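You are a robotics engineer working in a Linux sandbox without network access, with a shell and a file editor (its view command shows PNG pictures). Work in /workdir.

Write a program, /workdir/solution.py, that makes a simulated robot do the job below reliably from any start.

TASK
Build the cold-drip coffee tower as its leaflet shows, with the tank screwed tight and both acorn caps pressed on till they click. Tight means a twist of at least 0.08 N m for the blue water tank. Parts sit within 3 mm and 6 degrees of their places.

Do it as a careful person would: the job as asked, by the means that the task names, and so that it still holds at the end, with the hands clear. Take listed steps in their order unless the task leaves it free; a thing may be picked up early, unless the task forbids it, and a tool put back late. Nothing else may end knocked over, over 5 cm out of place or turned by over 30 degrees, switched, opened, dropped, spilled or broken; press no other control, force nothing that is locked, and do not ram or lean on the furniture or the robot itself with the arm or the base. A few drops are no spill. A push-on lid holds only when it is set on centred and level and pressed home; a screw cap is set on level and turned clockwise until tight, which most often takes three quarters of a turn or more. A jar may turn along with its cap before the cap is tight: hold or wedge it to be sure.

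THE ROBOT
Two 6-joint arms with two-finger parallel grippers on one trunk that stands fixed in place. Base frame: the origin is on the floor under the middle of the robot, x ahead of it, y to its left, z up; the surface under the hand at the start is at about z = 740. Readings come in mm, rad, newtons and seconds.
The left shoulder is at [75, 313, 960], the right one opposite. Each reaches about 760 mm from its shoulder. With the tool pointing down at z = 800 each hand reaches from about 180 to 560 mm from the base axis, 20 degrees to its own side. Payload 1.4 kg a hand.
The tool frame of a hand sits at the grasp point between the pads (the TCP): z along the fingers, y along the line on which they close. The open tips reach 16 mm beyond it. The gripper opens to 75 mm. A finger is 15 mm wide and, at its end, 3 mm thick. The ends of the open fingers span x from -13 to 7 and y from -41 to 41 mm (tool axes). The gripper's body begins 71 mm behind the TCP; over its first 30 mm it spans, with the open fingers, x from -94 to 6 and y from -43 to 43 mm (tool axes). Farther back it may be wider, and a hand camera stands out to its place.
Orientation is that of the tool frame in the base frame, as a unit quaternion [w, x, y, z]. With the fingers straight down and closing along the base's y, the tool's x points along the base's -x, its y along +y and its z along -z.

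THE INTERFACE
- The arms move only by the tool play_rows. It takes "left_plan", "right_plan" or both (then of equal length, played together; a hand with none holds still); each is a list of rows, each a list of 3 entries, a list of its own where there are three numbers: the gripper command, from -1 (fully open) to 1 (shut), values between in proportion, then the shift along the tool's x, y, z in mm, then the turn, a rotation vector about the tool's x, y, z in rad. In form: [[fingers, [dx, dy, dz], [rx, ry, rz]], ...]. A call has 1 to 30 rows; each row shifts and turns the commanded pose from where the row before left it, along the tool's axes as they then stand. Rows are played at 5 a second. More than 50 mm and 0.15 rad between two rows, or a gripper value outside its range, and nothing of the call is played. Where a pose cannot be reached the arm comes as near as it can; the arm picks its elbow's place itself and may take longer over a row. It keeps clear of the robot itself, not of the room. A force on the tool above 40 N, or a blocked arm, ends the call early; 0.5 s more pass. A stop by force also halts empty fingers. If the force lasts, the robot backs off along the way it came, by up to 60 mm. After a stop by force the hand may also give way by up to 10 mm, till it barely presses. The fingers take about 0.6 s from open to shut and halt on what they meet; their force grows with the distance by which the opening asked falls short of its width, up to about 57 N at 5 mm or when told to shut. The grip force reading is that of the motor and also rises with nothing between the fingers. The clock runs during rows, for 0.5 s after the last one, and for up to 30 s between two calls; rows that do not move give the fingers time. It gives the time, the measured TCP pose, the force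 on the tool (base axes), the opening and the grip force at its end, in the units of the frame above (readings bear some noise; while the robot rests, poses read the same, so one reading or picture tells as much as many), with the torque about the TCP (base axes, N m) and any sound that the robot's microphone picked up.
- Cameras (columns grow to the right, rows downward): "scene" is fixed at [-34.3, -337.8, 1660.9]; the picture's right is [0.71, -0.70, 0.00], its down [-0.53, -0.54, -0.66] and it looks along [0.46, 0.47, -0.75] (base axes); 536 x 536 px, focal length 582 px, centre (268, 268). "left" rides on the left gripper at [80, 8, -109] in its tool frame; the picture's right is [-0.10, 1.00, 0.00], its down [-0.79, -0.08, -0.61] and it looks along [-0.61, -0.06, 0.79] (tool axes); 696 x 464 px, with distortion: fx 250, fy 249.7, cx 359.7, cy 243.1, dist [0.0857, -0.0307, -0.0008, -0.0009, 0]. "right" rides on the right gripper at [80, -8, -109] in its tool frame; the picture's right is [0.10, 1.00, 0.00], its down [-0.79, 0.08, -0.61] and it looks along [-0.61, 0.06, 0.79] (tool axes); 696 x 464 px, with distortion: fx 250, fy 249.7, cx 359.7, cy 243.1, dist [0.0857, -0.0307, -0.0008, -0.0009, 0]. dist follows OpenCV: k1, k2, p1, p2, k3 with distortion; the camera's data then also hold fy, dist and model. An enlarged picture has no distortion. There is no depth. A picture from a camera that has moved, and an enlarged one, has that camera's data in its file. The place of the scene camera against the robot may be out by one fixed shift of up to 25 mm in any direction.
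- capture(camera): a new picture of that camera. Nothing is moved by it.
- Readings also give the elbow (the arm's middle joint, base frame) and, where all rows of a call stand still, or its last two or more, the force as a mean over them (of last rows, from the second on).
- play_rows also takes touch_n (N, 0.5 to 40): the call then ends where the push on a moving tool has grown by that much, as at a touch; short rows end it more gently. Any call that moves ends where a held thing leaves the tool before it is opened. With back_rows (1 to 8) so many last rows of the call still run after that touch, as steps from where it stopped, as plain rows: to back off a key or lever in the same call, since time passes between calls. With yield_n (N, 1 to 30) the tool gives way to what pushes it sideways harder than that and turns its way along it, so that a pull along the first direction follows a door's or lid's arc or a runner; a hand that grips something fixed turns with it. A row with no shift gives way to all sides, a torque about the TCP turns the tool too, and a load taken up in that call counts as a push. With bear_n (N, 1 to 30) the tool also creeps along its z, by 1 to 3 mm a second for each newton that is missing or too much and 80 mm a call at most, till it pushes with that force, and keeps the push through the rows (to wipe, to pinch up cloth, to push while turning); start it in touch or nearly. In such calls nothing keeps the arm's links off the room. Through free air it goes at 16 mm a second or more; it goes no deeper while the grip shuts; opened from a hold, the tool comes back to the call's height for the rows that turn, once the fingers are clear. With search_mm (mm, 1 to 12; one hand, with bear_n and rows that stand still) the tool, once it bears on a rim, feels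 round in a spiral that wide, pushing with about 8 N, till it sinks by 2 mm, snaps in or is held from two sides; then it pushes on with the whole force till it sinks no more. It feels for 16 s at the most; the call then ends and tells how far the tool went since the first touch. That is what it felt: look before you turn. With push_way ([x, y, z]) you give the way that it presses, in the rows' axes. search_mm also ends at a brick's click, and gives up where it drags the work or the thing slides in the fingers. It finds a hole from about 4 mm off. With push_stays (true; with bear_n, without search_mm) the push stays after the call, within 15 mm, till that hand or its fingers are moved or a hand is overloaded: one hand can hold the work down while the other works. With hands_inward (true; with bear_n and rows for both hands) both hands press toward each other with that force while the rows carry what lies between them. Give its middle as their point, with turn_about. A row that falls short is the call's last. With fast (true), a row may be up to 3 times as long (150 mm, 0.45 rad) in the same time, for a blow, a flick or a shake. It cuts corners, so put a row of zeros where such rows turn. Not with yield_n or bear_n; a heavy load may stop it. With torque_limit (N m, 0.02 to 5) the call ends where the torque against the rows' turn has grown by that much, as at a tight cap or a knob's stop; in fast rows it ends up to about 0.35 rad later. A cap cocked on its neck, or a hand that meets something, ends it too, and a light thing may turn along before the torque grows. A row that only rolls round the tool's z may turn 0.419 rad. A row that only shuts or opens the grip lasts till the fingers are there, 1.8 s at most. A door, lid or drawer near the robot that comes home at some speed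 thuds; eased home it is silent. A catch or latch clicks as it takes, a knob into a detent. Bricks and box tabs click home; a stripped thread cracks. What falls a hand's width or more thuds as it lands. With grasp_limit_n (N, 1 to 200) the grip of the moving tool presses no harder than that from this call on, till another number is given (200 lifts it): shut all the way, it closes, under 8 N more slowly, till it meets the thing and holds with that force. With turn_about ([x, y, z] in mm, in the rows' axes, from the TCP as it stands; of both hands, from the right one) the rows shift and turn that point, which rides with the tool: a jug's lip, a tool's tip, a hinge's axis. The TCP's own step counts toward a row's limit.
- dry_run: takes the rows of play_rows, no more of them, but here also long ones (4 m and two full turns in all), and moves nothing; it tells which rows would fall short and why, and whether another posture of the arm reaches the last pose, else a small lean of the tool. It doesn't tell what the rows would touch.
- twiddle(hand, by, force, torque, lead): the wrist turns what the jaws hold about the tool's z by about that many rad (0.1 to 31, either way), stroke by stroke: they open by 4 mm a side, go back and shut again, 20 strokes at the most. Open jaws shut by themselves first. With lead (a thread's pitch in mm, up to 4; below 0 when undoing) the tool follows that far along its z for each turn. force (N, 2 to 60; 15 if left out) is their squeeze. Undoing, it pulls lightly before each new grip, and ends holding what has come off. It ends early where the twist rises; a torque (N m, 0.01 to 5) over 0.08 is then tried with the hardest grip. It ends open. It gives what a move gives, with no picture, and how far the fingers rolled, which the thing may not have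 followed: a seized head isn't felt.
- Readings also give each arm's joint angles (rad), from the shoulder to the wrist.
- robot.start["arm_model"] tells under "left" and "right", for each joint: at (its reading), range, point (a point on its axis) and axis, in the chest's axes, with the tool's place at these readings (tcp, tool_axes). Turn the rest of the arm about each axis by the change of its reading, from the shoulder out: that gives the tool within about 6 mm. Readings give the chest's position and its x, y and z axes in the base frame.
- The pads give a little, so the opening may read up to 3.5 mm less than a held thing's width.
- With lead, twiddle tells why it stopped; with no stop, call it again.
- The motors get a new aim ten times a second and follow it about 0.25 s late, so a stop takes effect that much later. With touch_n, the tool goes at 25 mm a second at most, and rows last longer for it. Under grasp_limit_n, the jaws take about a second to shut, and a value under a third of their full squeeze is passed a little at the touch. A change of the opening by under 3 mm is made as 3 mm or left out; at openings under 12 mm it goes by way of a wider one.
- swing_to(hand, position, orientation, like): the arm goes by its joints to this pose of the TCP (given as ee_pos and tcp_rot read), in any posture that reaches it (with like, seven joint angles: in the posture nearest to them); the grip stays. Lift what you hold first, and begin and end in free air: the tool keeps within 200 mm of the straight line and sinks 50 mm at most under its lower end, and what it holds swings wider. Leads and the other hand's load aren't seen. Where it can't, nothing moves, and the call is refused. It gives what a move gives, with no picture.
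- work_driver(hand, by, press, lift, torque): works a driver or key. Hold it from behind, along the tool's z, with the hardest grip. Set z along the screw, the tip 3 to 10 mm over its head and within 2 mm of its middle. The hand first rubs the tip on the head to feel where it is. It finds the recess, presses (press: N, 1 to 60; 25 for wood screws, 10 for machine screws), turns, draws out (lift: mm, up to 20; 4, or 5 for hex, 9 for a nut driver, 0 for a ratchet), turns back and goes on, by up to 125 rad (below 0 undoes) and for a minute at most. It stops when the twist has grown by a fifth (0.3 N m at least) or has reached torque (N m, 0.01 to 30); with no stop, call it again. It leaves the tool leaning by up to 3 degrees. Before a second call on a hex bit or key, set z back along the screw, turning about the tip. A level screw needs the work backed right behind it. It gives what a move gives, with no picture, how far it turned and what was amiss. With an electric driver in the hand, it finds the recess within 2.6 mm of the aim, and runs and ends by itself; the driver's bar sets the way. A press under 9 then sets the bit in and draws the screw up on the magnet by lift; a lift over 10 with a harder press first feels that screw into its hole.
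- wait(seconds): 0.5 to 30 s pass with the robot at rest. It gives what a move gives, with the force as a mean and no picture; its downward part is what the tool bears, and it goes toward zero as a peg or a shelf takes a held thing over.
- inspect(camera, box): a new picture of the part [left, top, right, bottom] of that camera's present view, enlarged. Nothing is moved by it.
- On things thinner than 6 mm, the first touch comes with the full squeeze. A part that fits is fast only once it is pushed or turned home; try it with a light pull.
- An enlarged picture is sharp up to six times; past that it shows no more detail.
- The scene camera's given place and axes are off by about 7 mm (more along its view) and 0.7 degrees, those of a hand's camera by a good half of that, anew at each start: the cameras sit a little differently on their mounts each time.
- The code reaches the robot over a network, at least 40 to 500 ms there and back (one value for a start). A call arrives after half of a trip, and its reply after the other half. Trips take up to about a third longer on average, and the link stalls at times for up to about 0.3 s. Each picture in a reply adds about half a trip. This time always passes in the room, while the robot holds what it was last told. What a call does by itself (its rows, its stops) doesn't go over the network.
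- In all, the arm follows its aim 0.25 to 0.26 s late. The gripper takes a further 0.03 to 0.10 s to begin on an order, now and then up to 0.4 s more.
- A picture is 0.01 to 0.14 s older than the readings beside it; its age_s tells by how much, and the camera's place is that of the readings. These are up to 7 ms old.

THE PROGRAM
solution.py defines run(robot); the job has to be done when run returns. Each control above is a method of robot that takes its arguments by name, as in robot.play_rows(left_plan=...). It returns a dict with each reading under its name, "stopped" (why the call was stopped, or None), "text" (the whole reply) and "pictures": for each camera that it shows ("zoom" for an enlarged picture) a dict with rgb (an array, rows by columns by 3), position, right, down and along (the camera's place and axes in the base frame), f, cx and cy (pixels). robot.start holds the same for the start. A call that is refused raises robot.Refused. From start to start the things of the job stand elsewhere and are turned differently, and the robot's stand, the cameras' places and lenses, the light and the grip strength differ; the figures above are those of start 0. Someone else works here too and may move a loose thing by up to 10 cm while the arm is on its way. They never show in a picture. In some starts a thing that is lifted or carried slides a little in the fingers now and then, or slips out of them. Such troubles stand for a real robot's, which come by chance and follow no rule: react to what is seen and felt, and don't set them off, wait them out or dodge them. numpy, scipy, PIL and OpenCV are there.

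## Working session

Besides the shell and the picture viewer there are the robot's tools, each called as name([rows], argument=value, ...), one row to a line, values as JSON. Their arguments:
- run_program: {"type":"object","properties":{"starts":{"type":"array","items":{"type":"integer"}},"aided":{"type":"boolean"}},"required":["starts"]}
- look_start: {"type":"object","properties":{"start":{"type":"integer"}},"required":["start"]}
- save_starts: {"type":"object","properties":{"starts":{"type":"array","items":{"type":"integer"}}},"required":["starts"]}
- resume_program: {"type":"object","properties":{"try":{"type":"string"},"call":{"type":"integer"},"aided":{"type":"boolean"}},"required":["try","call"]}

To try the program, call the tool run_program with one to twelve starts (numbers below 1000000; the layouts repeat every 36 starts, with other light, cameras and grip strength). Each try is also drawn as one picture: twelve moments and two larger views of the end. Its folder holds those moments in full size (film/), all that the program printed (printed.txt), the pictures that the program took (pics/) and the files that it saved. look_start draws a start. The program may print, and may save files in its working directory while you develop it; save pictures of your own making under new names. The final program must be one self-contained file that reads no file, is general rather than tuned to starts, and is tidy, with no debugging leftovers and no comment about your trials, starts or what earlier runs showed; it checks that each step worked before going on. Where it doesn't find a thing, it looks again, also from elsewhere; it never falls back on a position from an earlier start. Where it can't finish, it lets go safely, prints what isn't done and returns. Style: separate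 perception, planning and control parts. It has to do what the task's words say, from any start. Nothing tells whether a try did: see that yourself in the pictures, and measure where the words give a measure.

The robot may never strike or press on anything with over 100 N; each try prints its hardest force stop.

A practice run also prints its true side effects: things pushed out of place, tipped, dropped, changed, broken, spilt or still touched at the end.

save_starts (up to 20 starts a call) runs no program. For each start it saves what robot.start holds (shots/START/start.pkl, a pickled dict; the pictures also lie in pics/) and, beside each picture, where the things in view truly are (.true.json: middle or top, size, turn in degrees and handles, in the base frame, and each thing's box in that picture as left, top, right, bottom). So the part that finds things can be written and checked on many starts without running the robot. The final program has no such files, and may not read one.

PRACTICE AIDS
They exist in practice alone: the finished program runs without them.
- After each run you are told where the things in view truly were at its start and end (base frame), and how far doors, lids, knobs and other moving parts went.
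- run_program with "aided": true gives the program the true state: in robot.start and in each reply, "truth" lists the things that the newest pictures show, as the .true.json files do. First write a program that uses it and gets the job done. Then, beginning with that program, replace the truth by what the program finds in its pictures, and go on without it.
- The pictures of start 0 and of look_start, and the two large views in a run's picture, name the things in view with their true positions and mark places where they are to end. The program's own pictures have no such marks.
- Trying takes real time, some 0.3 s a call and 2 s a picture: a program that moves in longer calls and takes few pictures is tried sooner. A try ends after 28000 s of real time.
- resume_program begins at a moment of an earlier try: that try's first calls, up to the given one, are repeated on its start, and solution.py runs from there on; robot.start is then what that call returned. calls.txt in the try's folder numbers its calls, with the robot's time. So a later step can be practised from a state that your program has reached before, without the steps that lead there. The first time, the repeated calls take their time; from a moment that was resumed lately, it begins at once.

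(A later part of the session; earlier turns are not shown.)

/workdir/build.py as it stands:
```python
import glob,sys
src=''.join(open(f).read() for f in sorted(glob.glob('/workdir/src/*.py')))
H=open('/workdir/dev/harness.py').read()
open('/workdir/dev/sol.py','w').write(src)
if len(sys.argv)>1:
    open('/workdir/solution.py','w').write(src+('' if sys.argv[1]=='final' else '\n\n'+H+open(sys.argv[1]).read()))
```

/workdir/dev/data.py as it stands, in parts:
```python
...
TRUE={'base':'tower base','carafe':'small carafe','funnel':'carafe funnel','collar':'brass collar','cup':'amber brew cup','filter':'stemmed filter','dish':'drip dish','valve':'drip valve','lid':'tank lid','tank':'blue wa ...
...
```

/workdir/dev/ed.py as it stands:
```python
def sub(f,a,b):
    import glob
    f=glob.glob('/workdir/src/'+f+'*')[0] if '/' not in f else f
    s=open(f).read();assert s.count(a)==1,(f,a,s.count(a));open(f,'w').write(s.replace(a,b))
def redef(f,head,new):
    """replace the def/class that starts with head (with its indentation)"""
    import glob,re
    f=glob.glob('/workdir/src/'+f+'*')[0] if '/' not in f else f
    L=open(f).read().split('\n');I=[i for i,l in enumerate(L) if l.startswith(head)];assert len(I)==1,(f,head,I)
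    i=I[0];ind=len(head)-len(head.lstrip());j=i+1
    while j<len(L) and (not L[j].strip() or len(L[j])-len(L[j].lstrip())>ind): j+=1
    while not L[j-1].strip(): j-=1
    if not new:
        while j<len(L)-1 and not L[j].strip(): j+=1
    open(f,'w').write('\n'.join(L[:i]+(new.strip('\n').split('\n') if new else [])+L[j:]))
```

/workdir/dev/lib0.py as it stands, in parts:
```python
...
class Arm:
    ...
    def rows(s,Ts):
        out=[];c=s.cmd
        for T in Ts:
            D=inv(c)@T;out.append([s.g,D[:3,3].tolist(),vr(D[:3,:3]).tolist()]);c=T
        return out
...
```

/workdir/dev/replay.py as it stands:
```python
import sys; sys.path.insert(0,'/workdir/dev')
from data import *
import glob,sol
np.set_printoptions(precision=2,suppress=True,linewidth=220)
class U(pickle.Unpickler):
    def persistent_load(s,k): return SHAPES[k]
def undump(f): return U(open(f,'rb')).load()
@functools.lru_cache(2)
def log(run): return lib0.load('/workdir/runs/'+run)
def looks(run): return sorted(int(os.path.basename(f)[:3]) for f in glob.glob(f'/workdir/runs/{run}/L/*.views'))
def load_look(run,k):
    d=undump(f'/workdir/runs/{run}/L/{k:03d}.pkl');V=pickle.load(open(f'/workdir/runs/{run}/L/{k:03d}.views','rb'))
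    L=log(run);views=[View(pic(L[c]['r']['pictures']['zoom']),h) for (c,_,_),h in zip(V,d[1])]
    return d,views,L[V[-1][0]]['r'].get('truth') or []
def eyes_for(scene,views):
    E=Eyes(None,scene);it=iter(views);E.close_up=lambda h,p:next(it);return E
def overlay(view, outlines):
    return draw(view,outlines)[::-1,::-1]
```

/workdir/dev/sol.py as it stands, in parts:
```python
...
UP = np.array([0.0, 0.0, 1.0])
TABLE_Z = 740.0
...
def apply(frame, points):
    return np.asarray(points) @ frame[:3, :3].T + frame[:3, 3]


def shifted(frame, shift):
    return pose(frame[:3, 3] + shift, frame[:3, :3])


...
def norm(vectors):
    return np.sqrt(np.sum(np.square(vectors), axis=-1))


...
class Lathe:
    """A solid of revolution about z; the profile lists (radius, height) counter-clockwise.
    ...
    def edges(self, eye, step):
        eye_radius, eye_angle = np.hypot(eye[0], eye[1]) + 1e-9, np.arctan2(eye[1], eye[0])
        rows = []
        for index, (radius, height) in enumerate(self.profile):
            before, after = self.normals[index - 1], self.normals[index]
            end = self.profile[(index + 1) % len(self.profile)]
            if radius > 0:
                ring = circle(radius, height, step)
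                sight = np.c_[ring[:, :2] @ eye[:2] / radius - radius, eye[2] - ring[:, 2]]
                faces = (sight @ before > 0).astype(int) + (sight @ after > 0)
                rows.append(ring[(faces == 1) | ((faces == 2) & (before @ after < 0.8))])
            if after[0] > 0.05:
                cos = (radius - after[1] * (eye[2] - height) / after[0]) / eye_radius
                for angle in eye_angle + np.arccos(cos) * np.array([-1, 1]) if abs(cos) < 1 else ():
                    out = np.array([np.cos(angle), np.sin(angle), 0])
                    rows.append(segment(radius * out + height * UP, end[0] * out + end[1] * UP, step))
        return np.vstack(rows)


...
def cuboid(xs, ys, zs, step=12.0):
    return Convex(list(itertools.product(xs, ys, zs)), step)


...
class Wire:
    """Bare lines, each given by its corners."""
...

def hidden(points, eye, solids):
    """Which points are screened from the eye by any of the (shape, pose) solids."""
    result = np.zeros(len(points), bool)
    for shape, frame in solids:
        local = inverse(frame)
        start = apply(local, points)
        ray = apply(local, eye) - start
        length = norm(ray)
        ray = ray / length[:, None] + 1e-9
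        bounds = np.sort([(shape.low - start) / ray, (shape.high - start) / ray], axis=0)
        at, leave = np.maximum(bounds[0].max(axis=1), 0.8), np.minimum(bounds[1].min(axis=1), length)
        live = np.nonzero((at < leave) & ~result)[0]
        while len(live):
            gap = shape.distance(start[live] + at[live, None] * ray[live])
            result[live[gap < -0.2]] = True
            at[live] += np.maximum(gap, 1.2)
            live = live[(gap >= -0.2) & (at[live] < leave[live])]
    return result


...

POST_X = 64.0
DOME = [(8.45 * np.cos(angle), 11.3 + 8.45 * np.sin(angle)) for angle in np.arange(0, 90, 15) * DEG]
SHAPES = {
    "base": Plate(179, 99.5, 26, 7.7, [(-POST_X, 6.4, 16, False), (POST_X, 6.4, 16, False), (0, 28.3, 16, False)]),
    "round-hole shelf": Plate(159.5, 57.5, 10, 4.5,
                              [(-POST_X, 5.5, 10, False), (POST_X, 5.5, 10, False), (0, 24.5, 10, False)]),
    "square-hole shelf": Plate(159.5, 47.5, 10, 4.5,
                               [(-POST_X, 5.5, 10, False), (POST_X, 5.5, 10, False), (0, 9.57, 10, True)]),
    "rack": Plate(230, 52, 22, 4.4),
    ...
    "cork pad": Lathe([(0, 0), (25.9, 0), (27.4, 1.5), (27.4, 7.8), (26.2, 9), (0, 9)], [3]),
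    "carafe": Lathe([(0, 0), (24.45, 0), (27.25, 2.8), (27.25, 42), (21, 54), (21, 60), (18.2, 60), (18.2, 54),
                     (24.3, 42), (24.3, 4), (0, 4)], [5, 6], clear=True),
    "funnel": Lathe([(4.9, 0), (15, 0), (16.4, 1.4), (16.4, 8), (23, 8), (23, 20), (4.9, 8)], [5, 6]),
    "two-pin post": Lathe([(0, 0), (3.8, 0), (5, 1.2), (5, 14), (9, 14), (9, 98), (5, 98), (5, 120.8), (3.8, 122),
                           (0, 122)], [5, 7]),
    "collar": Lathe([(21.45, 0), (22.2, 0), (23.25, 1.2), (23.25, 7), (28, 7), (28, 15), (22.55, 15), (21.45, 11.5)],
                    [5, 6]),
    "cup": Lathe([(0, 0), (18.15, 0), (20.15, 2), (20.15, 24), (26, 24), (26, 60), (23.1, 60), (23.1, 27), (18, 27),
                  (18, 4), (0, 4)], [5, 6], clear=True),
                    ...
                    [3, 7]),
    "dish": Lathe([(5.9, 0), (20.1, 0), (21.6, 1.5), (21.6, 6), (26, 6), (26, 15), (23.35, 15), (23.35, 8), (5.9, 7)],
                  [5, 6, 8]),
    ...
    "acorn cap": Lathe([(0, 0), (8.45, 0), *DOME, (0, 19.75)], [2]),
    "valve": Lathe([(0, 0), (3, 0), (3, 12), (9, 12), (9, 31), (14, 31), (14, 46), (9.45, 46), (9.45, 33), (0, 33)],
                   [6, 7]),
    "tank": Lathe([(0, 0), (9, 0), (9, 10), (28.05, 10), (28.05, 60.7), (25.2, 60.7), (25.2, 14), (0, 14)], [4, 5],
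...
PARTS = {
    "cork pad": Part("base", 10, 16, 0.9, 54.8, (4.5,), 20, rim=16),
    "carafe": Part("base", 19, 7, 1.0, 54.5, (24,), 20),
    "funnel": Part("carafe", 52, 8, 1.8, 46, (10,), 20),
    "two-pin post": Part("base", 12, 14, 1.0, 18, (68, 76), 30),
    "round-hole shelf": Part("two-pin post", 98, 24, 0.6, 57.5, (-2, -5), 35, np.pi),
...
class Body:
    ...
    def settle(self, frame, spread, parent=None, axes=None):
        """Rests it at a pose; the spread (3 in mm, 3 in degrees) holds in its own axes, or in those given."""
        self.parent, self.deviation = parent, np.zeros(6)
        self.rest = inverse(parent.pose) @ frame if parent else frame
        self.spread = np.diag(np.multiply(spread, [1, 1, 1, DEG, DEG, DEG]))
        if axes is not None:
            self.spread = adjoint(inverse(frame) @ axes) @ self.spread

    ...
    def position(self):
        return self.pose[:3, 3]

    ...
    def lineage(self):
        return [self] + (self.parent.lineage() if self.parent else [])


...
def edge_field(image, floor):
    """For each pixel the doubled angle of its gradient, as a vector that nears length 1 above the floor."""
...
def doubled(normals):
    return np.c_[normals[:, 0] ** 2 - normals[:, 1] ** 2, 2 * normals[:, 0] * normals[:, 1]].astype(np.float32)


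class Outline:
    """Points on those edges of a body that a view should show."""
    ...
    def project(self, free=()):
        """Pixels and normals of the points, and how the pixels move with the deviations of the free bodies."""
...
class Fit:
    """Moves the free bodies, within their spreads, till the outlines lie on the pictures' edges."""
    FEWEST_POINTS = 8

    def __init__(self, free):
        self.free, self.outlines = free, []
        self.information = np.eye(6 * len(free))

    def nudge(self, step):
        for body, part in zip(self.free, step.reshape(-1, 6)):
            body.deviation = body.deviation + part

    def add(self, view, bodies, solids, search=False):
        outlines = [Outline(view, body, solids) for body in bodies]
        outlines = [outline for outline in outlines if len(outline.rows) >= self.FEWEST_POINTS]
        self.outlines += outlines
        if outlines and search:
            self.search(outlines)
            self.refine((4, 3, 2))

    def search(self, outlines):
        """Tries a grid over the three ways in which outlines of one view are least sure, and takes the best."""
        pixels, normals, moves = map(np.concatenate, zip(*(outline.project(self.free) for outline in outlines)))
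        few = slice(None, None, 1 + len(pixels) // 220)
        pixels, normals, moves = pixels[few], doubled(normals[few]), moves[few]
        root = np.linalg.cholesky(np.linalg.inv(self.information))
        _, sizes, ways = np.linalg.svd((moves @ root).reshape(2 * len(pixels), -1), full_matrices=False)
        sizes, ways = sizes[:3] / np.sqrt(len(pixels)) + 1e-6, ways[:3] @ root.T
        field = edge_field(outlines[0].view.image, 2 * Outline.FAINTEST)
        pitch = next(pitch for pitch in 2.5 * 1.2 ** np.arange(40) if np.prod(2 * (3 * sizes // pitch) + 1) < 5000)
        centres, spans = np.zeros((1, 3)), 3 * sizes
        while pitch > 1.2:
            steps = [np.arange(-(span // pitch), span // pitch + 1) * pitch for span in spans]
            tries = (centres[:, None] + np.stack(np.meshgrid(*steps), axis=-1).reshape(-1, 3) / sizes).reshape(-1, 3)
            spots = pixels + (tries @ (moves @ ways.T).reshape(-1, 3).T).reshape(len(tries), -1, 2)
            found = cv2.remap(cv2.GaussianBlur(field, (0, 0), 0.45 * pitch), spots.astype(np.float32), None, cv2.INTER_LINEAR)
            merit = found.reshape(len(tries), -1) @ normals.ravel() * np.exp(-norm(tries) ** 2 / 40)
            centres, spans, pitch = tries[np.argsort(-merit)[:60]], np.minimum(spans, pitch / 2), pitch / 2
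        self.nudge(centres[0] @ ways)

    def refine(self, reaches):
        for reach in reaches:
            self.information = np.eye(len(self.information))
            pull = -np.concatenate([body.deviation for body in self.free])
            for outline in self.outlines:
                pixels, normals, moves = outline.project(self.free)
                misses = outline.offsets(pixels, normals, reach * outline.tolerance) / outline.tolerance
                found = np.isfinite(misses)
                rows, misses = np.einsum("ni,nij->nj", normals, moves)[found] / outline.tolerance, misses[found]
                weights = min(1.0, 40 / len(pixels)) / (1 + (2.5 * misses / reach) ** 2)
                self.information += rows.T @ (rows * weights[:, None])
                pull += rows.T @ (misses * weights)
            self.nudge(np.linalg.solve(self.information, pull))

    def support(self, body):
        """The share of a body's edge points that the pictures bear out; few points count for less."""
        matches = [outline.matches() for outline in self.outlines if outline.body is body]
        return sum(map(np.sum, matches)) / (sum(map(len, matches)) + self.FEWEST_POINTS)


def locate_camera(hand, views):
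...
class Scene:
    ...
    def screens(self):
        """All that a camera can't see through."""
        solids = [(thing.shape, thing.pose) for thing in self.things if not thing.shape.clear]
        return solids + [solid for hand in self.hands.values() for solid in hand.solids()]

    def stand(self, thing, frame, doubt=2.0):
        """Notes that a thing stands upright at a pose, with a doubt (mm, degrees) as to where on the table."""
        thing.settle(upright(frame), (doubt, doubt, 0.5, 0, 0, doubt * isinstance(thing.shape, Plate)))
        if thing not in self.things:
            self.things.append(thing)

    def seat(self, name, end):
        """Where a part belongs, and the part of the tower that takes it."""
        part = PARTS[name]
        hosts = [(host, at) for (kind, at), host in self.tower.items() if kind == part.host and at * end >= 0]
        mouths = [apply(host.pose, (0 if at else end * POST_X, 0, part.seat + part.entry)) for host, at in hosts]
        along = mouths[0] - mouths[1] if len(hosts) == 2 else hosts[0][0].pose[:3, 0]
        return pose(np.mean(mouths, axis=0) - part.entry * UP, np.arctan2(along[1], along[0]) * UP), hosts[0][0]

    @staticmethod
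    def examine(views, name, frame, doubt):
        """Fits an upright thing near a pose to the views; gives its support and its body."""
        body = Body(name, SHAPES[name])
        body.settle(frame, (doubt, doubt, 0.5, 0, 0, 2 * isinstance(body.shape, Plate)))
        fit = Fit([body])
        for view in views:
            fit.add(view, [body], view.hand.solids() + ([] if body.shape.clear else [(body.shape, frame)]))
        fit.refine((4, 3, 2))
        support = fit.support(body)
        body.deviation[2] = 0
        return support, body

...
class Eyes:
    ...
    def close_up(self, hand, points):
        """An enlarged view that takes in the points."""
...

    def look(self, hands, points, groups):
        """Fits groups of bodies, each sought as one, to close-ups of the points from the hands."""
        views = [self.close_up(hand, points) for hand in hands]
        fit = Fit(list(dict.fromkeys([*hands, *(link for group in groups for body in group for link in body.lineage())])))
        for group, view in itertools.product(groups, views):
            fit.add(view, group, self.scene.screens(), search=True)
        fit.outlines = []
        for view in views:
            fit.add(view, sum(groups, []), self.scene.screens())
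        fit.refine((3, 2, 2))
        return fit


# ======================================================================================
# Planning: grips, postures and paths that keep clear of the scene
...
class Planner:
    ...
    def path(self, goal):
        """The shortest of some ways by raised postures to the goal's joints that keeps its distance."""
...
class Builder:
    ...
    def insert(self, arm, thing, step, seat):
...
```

```bash
cd /workdir && cp -r src tmp/src_v1 && cat > tmp/e.py <<'E'
import sys; sys.path.insert(0,'/workdir/dev')
from ed import *
sub('20',"""                rows.append(ring[(faces == 1) | ((faces == 2) & (before @ after < 0.8))])""",
"""                crease = before @ after < (0.8 if max(before[1], after[1]) > 0.99 else 0.6)
                rows.append(ring[(faces == 1) | ((faces == 2) & crease)])""")
sub('20',"""def hidden(points""",'''class Keyed(Lathe):
    """A solid of revolution with a square shank of some half width between two heights."""

    def __init__(self, profile, rims, half, low, high):
        super().__init__(profile, rims)
        self.shank = cuboid((-half, half), (-half, half), (low, high))
        corners = [(half, half), (-half, half), (-half, -half), (half, -half)]
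        self.wire = Wire([[(*corners[k - 1], low), (*corners[k], low), (*corners[k], high)] for k in range(4)])

    def distance(self, points):
        return np.minimum(super().distance(points), self.shank.distance(points))

    def edges(self, eye, step):
        return np.vstack([super().edges(eye, step), self.wire.edges(eye, step)])


def hidden(points''')
sub('30',"[(-POST_X, 5.5, 10, False), (POST_X, 5.5, 10, False), (0, 24.5","[(-POST_X, 5.6, 10, False), (POST_X, 5.6, 10, False), (0, 24.5")
sub('30',"[(-POST_X, 5.5, 10, False), (POST_X, 5.5, 10, False), (0, 9.57","[(-POST_X, 5.6, 10, False), (POST_X, 5.6, 10, False), (0, 9.5")
sub('30',"(24.45, 0), (27.25, 2.8)","(24.8, 0), (27.25, 2.6)")
sub('30',"(24.3, 42), (24.3, 4), (0, 4)]","(24.45, 41.3), (24.45, 4), (0, 4)]")
sub('30',"(15, 0), (16.4, 1.4), (16.4, 8)","(16, 0), (17.4, 1.4), (17.4, 8)")
sub('30',"(22.2, 0), (23.25, 1.2), (23.25, 7)","(22.7, 0), (23.9, 1.2), (23.9, 7)")
sub('30',"(18.15, 0), (20.15, 2), (20.15, 24)","(18.8, 0), (20.8, 2), (20.8, 24)")
sub('30',"(20.1, 0), (21.6, 1.5), (21.6, 6), (26, 6), (26, 15), (23.35, 15), (23.35, 8), (5.9, 7)]","(21.3, 0), (22.5, 1.3), (22.5, 6), (26, 6), (26, 15), (23.35, 15), (22.2, 8.8), (5.9, 7)]")
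sub('30','''Lathe([(0, 0), (3, 0), (3, 12), (9, 12), (9, 31), (14, 31), (14, 46), (9.45, 46), (9.45, 33), (0, 33)],
                   [6, 7]),''','''Keyed([(0, 0), (1.5, 0), (3.5, 9), (3.5, 31), (14, 31), (14, 46), (9.5, 46), (9.5, 33), (0, 33)],
                   [5, 6], 8.9, 11, 31),''')

redef('41',"    def add(self",'''
    def add(self, views, bodies, solids, search=False):
        outlines = [Outline(view, body, solids) for view in views for body in bodies]
        outlines = [outline for outline in outlines if len(outline.rows) >= self.FEWEST_POINTS]
        self.outlines = self.outlines + outlines
        if outlines and search:
            self.search(outlines)
            self.refine((4, 3, 2))
''')
redef('41',"    def search(self",'''
    def search(self, outlines):
        """Tries a grid over the three ways in which some outlines are least sure, and takes the best."""
        views = list(dict.fromkeys(outline.view for outline in outlines))
        field = np.hstack([edge_field(view.image, 2 * Outline.FAINTEST) for view in views])
        pixels, normals, moves = map(np.concatenate, zip(*(outline.project(self.free) for outline in outlines)))
        pixels[:, 0] += np.concatenate([[views.index(outline.view) * outline.view.size[0]] * len(outline.rows)
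                                        for outline in outlines])
        few = slice(None, None, 1 + len(pixels) // 220)
        pixels, normals, moves = pixels[few], doubled(normals[few]), moves[few]
        root = np.linalg.cholesky(np.linalg.inv(self.information))
        _, sizes, ways = np.linalg.svd((moves @ root).reshape(2 * len(pixels), -1), full_matrices=False)
        sizes, ways = sizes[:3] / np.sqrt(len(pixels)) + 1e-6, ways[:3] @ root.T
        pitch = next(pitch for pitch in 2.5 * 1.2 ** np.arange(60) if np.prod(2 * (3 * sizes // pitch) + 1) < 5000)
        centres, spans = np.zeros((1, 3)), 3 * sizes
        while pitch > 1.2:
            steps = [np.arange(-(span // pitch), span // pitch + 1) * pitch for span in spans]
            tries = (centres[:, None] + np.stack(np.meshgrid(*steps), axis=-1).reshape(-1, 3) / sizes).reshape(-1, 3)
            spots = pixels + (tries @ (moves @ ways.T).reshape(-1, 3).T).reshape(len(tries), -1, 2)
            found = cv2.remap(cv2.GaussianBlur(field, (0, 0), 0.45 * pitch), spots.astype(np.float32), None, cv2.INTER_LINEAR)
            merit = found.reshape(len(tries), -1) @ normals.ravel() * np.exp(-norm(tries) ** 2 / 40)
            centres, spans, pitch = tries[np.argsort(-merit)[:60]], np.minimum(spans, pitch / 2), pitch / 2
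        self.nudge(centres[0] @ ways)

    def search_wider(self, body, views, screens):
        """Seeks a poorly fitted body, with all that rests on it, over a wider range; keeps a clearly better fit."""
        group = list(dict.fromkeys(outline.body for outline in self.outlines if body in outline.body.lineage()))
        support = self.support(*group)
        if support < self.SURE and self.count(*group) >= 4 * self.FEWEST_POINTS:
            outlines, spread, deviations = self.outlines, body.spread, [other.deviation for other in self.free]
            self.outlines = [outline for outline in outlines if outline.body not in group]
            body.spread = 4 * spread
            for member in [body, *group]:
                member.deviation = np.zeros(6)
            self.refine((2,))
            self.add(views, group, screens(), search=True)
            self.redraw(views, group, screens())
            if self.support(*group) < max(support + 0.1, 0.8 * self.SURE):
                self.outlines, body.spread = outlines, spread
                for other, deviation in zip(self.free, deviations):
                    other.deviation = deviation

    def redraw(self, views, bodies, solids):
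        """Works out anew which edges the bodies show where they now are, and fits again."""
        self.outlines = [outline for outline in self.outlines if outline.body not in bodies]
        self.add(views, bodies, solids)
        self.refine((4, 3, 2, 2))
''')
redef('41',"    def support(self",'''
    def count(self, *bodies):
        return sum(len(outline.rows) for outline in self.outlines if outline.body in bodies)

    def support(self, *bodies):
        """The share of the bodies' edge points that the pictures bear out; few points count for less."""
        matches = sum(outline.matches().sum() for outline in self.outlines if outline.body in bodies)
        return matches / (self.count(*bodies) + self.FEWEST_POINTS)
''')
sub('41',"    FEWEST_POINTS = 8\n","    FEWEST_POINTS = 8\n    SURE = 0.55\n")
sub('44',"fit.add(view, [body], view.hand","fit.add([view], [body], view.hand")
redef('44',"    def look(self",'''
    def look(self, hands, points, groups):
        """Fits groups of bodies, each sought as one, to close-ups of the points; the first group places the cameras."""
        views, bodies = [self.close_up(hand, points) for hand in hands], sum(groups, [])
        fit = Fit(list(dict.fromkeys([*hands, *(link for body in bodies for link in body.lineage())])))
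        for view in views:
            fit.add([view], groups[0], self.scene.screens(), search=True)
        for group in groups[1:]:
            fit.add(views, group, self.scene.screens(), search=True)
        fit.redraw(views, bodies, self.scene.screens())
        for body in bodies:
            fit.search_wider(body, views, self.scene.screens)
        return fit
''')
sub('44',"""    @staticmethod
    def examine""",'''    def straighten(self):
        """Expects the tower to stand plumb where its base was last seen, with each part within the play of its seat."""
        for step, thing in self.tower.items():
            if thing.name == "base":
                self.stand(thing, shifted(thing.pose, (TABLE_Z - thing.position[2]) * UP))
            else:
                seat, host = self.seat(*step)
                thing.settle(seat, (PLAY, PLAY, 0.4, 0.5, 0.5, 0.7 * bool(PARTS[thing.name].period)), host)

    @staticmethod
    def examine''')
sub('30',"POST_X = 64.0\n","POST_X = 64.0\nPLAY = 0.6\n")
E
python3 tmp/e.py && python3 build.py && cat > dev/bench.py <<'E'
from replay import *
import collections
S=collections.defaultdict(list)
for run in sys.argv[1:]:
    for k in looks(run):
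        (scene,hands,points,groups,*_),views,truth=load_look(run,k)
        if len(groups)>1: scene.straighten()
        t=time.process_time();fit=eyes_for(scene,views).look(hands,points,groups);t=time.process_time()-t
        thing=groups[-1][-1];kind='tower' if len(groups)>1 else 'held' if isinstance(thing.parent,Hand) else 'stand'
        S[thing.name,kind].append(fit.support(thing));bad=[];E=[]
        for b in sum(groups,[]):
            c=apply(b.pose,(0,0,b.shape.height/2));T=[np.array(x['centre']) for x in truth if x['name']==TRUE.get(b.name,b.name)]
            e=min((c-x for x in T),key=norm) if T else None
            if fit.count(b)>=32:
                if e is not None and norm(e)<40: E.append((b,e))
                if fit.support(b)<0.4 and not b.shape.clear and b.name not in('cork pad','filter') or b is thing and fit.support(b)<0.5: bad.append('%s %d/%.2f'%(b.name[:6],fit.count(b),fit.support(b)))
        if len(E)>1:
            m=np.median([e for _,e in E],axis=0);bad+=['%s off %s %.2f'%(b.name[:6],(e-m).round(1),fit.support(b)) for b,e in E if norm(e-m)>1.7]
        if bad or t>2.5: print(run,k,kind,thing.name[:6],'%.1fs'%t,bad)
for kind in ('stand','held','tower'): print(kind,' '.join('%s %.2f'%(k[0][:4],min(v)) for k,v in S.items() if k[1]==kind))
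E
time (python3 dev/bench.py 012_start8 011_start1 012_start5 > tmp/a.txt & python3 dev/bench.py 012_start2 012_start9 > tmp/b.txt; wait); cat tmp/a.txt tmp/b.txt
```

```text
012_start8 29 tower two-pi 0.5s ['cork p off [-1.6 -0.4  2.3] 0.55']
012_start8 32 tower two-pi 0.4s ['cork p off [-0.4 -1.1  2.2] 0.53']
012_start8 38 tower round- 1.7s ['round- 400/0.16']
012_start8 43 tower collar 0.9s ['cork p off [-1.9  0.2  0.2] 0.37']
012_start8 60 tower dish 0.8s ['two-pi 90/0.30']
012_start8 61 tower dish 0.7s ['two-pi 73/0.22']
012_start8 62 tower dish 0.9s ['two-pi 77/0.29']
012_start8 77 tower square 0.5s ['collar 56/0.38']
012_start8 78 tower square 0.7s ['filter off [ 1.1  0.7 -1.2] 0.67']
012_start8 79 tower square 1.0s ['base 43/0.22', 'base off [ 3.  -0.1  0.5] 0.22']
012_start8 80 tower square 0.5s ['socket off [ 1.4  1.4 -0.2] 0.69']
012_start8 81 tower square 0.8s ['filter off [ 3.7  1.8 -1.7] 0.71']
012_start8 82 tower square 3.0s ['square 400/0.22']
012_start8 92 tower acorn  0.4s ['socket off [0.8 1.5 0.8] 0.60']
012_start8 93 tower acorn  0.7s ['round- 41/0.39']
012_start8 94 tower acorn  0.4s ['socket off [ 2.1 -0.9  0.2] 0.43']
012_start8 99 tower valve 3.4s ['round- off [-1.1  1.4  0. ] 0.44', 'socket off [4.1 1.3 0.7] 0.47', 'square off [ 1.2  2.4 -1.1] 0.81']
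012_start8 101 tower valve 3.1s ['round- 49/0.33', 'socket 186/0.13', 'square 400/0.26', 'cup off [ 2.3 -0.3 -0.9] 0.73', 'dish off [ 2.  -0.  -0.5] 0.60', 'socket off [-3.2  2.   0.1] 0.13', 'socket off [ 0.3  1.2 -2.5] 0.79', 'square off [-11.    3.9   1.5] 0.26']
012_start8 103 tower valve 2.5s ['socket off [-2.2 -2.8  0.8] 0.56', 'socket off [ 0.   0.  -1.9] 0.82', 'square off [-1.5 -3.   1.1] 0.69']
012_start5 11 tower carafe 0.3s ['cork p off [-0.2 -1.6  1.5] 0.53']
012_start5 21 tower two-pi 0.6s ['cork p off [-2.6 -0.1  2.6] 0.64']
012_start5 22 tower two-pi 0.4s ['cork p off [-1.7  0.6  2.7] 0.60']
012_start5 24 tower two-pi 0.4s ['cork p off [-2.3  0.   2.6] 0.59']
012_start5 27 tower two-pi 0.4s ['cork p off [0.2 1.  2.5] 0.61']
012_start5 28 tower two-pi 0.4s ['cork p off [-0.3  1.   2.7] 0.64']
012_start5 29 tower two-pi 0.6s ['cork p off [-1.7  0.8  2.8] 0.78']
012_start5 30 tower two-pi 0.4s ['cork p off [-1.7  1.1  2.8] 0.80']
012_start5 36 tower round- 0.6s ['round- 400/0.31', 'round- off [-11.8  -0.2   4.1] 0.31']
012_start5 37 stand collar 0.1s ['collar 200/0.05']
stand cork 0.85 cara 0.77 funn 0.89 two- 0.77 roun 0.80 coll 0.05 cup 0.74 filt 0.86 dish 0.91 sock 0.87 squa 0.93 acor 0.89 valv 0.89
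held cork 0.86 cara 0.78 funn 0.83 two- 0.69 roun 0.79 coll 0.91 cup 0.75 filt 0.87 dish 0.89 sock 0.89 squa 0.81 acor 0.81 valv 0.84
tower cork 0.78 cara 0.73 funn 0.81 two- 0.54 roun 0.16 coll 0.89 cup 0.63 filt 0.70 dish 0.84 sock 0.71 squa 0.22 acor 0.76 valv 0.70
012_start2 11 tower carafe 0.3s ['cork p off [-1.4 -1.1  2. ] 0.55']
012_start2 18 tower funnel 0.4s ['cork p off [0.9 0.6 1.4] 0.53']
012_start2 21 tower two-pi 0.4s ['cork p off [-0.6 -2.1  3. ] 0.64']
012_start2 23 tower two-pi 0.4s ['cork p off [-0.7 -2.3  3.2] 0.61']
012_start2 24 tower two-pi 0.4s ['cork p off [-1.6 -1.1  2.9] 0.63']
012_start2 28 tower two-pi 0.5s ['cork p off [-1.5 -1.9  3.3] 0.66']
012_start2 29 tower two-pi 0.5s ['cork p off [-1.6 -1.7  3.2] 0.62']
012_start2 30 tower two-pi 0.5s ['cork p off [-1.4  0.1  3.4] 0.68']
012_start2 36 tower round- 1.3s ['round- 400/0.16', 'round- off [-26.3  29.4  -0.2] 0.16']
012_start2 76 tower square 0.7s ['cup off [-0.9 -1.5 -0. ] 0.50', 'filter off [-1.  -5.9  2.4] 0.59']
012_start2 78 tower square 3.6s ['collar 248/0.38', 'socket 219/0.40', 'square 400/0.12']
012_start2 83 tower acorn  0.4s ['socket 50/0.21']
012_start2 89 tower acorn  1.1s ['round- off [ 2.1 -0.1  0.3] 0.60', 'cup off [ 1.7 -0.6  0.3] 0.42']
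012_start2 91 tower acorn  1.4s ['acorn  82/0.48', 'cup off [-1.8 -0.2  0.6] 0.60', 'socket off [ 1.   2.3 -0.5] 0.58', 'square off [ 0.   2.1 -0.8] 0.64']
012_start2 93 tower acorn  1.3s ['acorn  83/0.45', 'socket off [ 4.1  5.3 -0.1] 0.61', 'square off [-0.8 -1.5  0.6] 0.58']
012_start9 18 tower funnel 0.3s ['cork p off [-1.9  0.8  2.7] 0.58']
012_start9 21 tower two-pi 0.4s ['cork p off [-1.4  1.2  2.6] 0.66']
012_start9 22 tower two-pi 0.4s ['cork p off [-0.7  0.   2.6] 0.54']
012_start9 23 tower two-pi 0.5s ['two-pi 336/0.49', 'base off [-2.3  1.8  0.6] 0.60', 'cork p off [-2.3  2.4  1.7] 0.49', 'two-pi off [ 2.9 -0.4 -0.4] 0.49']
012_start9 24 tower two-pi 0.4s ['cork p off [-0.2  0.1  2.6] 0.63']
012_start9 29 tower two-pi 0.5s ['cork p off [0.  1.6 3.2] 0.65']
012_start9 30 tower two-pi 0.5s ['cork p off [-0.9  1.2  3.3] 0.71']
012_start9 34 tower two-pi 0.5s ['cork p off [-1.5  1.1  3.4] 0.65']
012_start9 37 tower round- 0.4s ['cork p off [-1.6  1.8  1.1] 0.70']
012_start9 38 tower round- 0.4s ['cork p off [-1.8  2.   1.4] 0.77']
012_start9 39 tower round- 0.6s ['cork p off [-1.4  1.7  1.1] 0.79']
012_start9 40 tower round- 0.4s ['cork p off [-1.7  1.7  1.2] 0.78']
012_start9 41 tower round- 0.5s ['cork p off [-1.7  1.5  1. ] 0.79', 'two-pi off [ 0.  -2.5  0.1] 0.69']
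012_start9 42 tower round- 0.5s ['cork p off [-1.8  1.8  1.4] 0.71']
012_start9 43 tower round- 0.5s ['cork p off [-2.1  1.3  1.9] 0.66', 'funnel off [ 0.9 -1.5  0. ] 0.74']
012_start9 44 tower round- 0.5s ['cork p off [-1.7  2.   1.6] 0.75']
012_start9 49 tower collar 0.4s ['two-pi 150/0.16', 'two-pi off [-1.7  0.7  0. ] 0.16']
012_start9 50 tower collar 0.8s ['collar 400/0.25', 'collar off [-3.3  6.1 -4.4] 0.25']
012_start9 53 tower cup 1.6s ['collar 400/0.16', 'collar off [-2.5  5.1 -6.1] 0.16']
012_start9 54 tower cup 0.9s ['collar 400/0.20', 'collar off [-2.3  4.8 -6.3] 0.20']
012_start9 55 tower cup 1.2s ['base 46/0.17', 'collar 400/0.22', 'collar off [-3.4  4.2 -6.1] 0.22']
012_start9 56 tower cup 0.9s ['collar 400/0.20', 'collar off [-2.4  4.8 -6.3] 0.20']
012_start9 57 tower cup 2.2s ['base 39/0.26', 'two-pi 153/0.20', 'two-pi 141/0.36', 'collar 400/0.18', 'cup 400/0.47', 'base off [ 1.9 -0.9  1.1] 0.26', 'two-pi off [-2.1  1.4  1.1] 0.36', 'round- off [-4.   0.6  1.3] 0.45', 'collar off [-7.8  5.7 -5.6] 0.18', 'cup off [ 2.  -0.1 -2.9] 0.47']
012_start9 58 tower cup 1.4s ['collar 400/0.19', 'collar off [-4.2  6.4 -7.2] 0.19']
012_start9 59 tower cup 2.2s ['base 42/0.22', 'two-pi 156/0.17', 'two-pi 145/0.29', 'collar 400/0.23', 'cup 400/0.44', 'base off [ 3.3 -1.7  2.4] 0.22', 'funnel off [ 1.3  0.5 -1.5] 0.50', 'two-pi off [-1.4 -1.7  1.7] 0.17', 'round- off [-5.2 -0.9  2.9] 0.50', 'collar off [-10.5   2.8  -2.8] 0.23', 'cup off [ 2.   1.  -2.3] 0.44']
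stand cork 0.81 cara 0.77 funn 0.87 two- 0.64 roun 0.68 coll 0.92 cup 0.70 filt 0.82 dish 0.91 sock 0.78 squa 0.90 acor 0.88
held cork 0.86 cara 0.81 funn 0.88 two- 0.70 roun 0.82 coll 0.87 cup 0.67 filt 0.83 dish 0.90 sock 0.82 squa 0.72 acor 0.77
tower cork 0.59 cara 0.76 funn 0.81 two- 0.49 roun 0.16 coll 0.25 cup 0.44 filt 0.75 dish 0.81 sock 0.67 squa 0.12 acor 0.45
real	1m8.624s
user	2m11.534s
sys	0m2.382s
```

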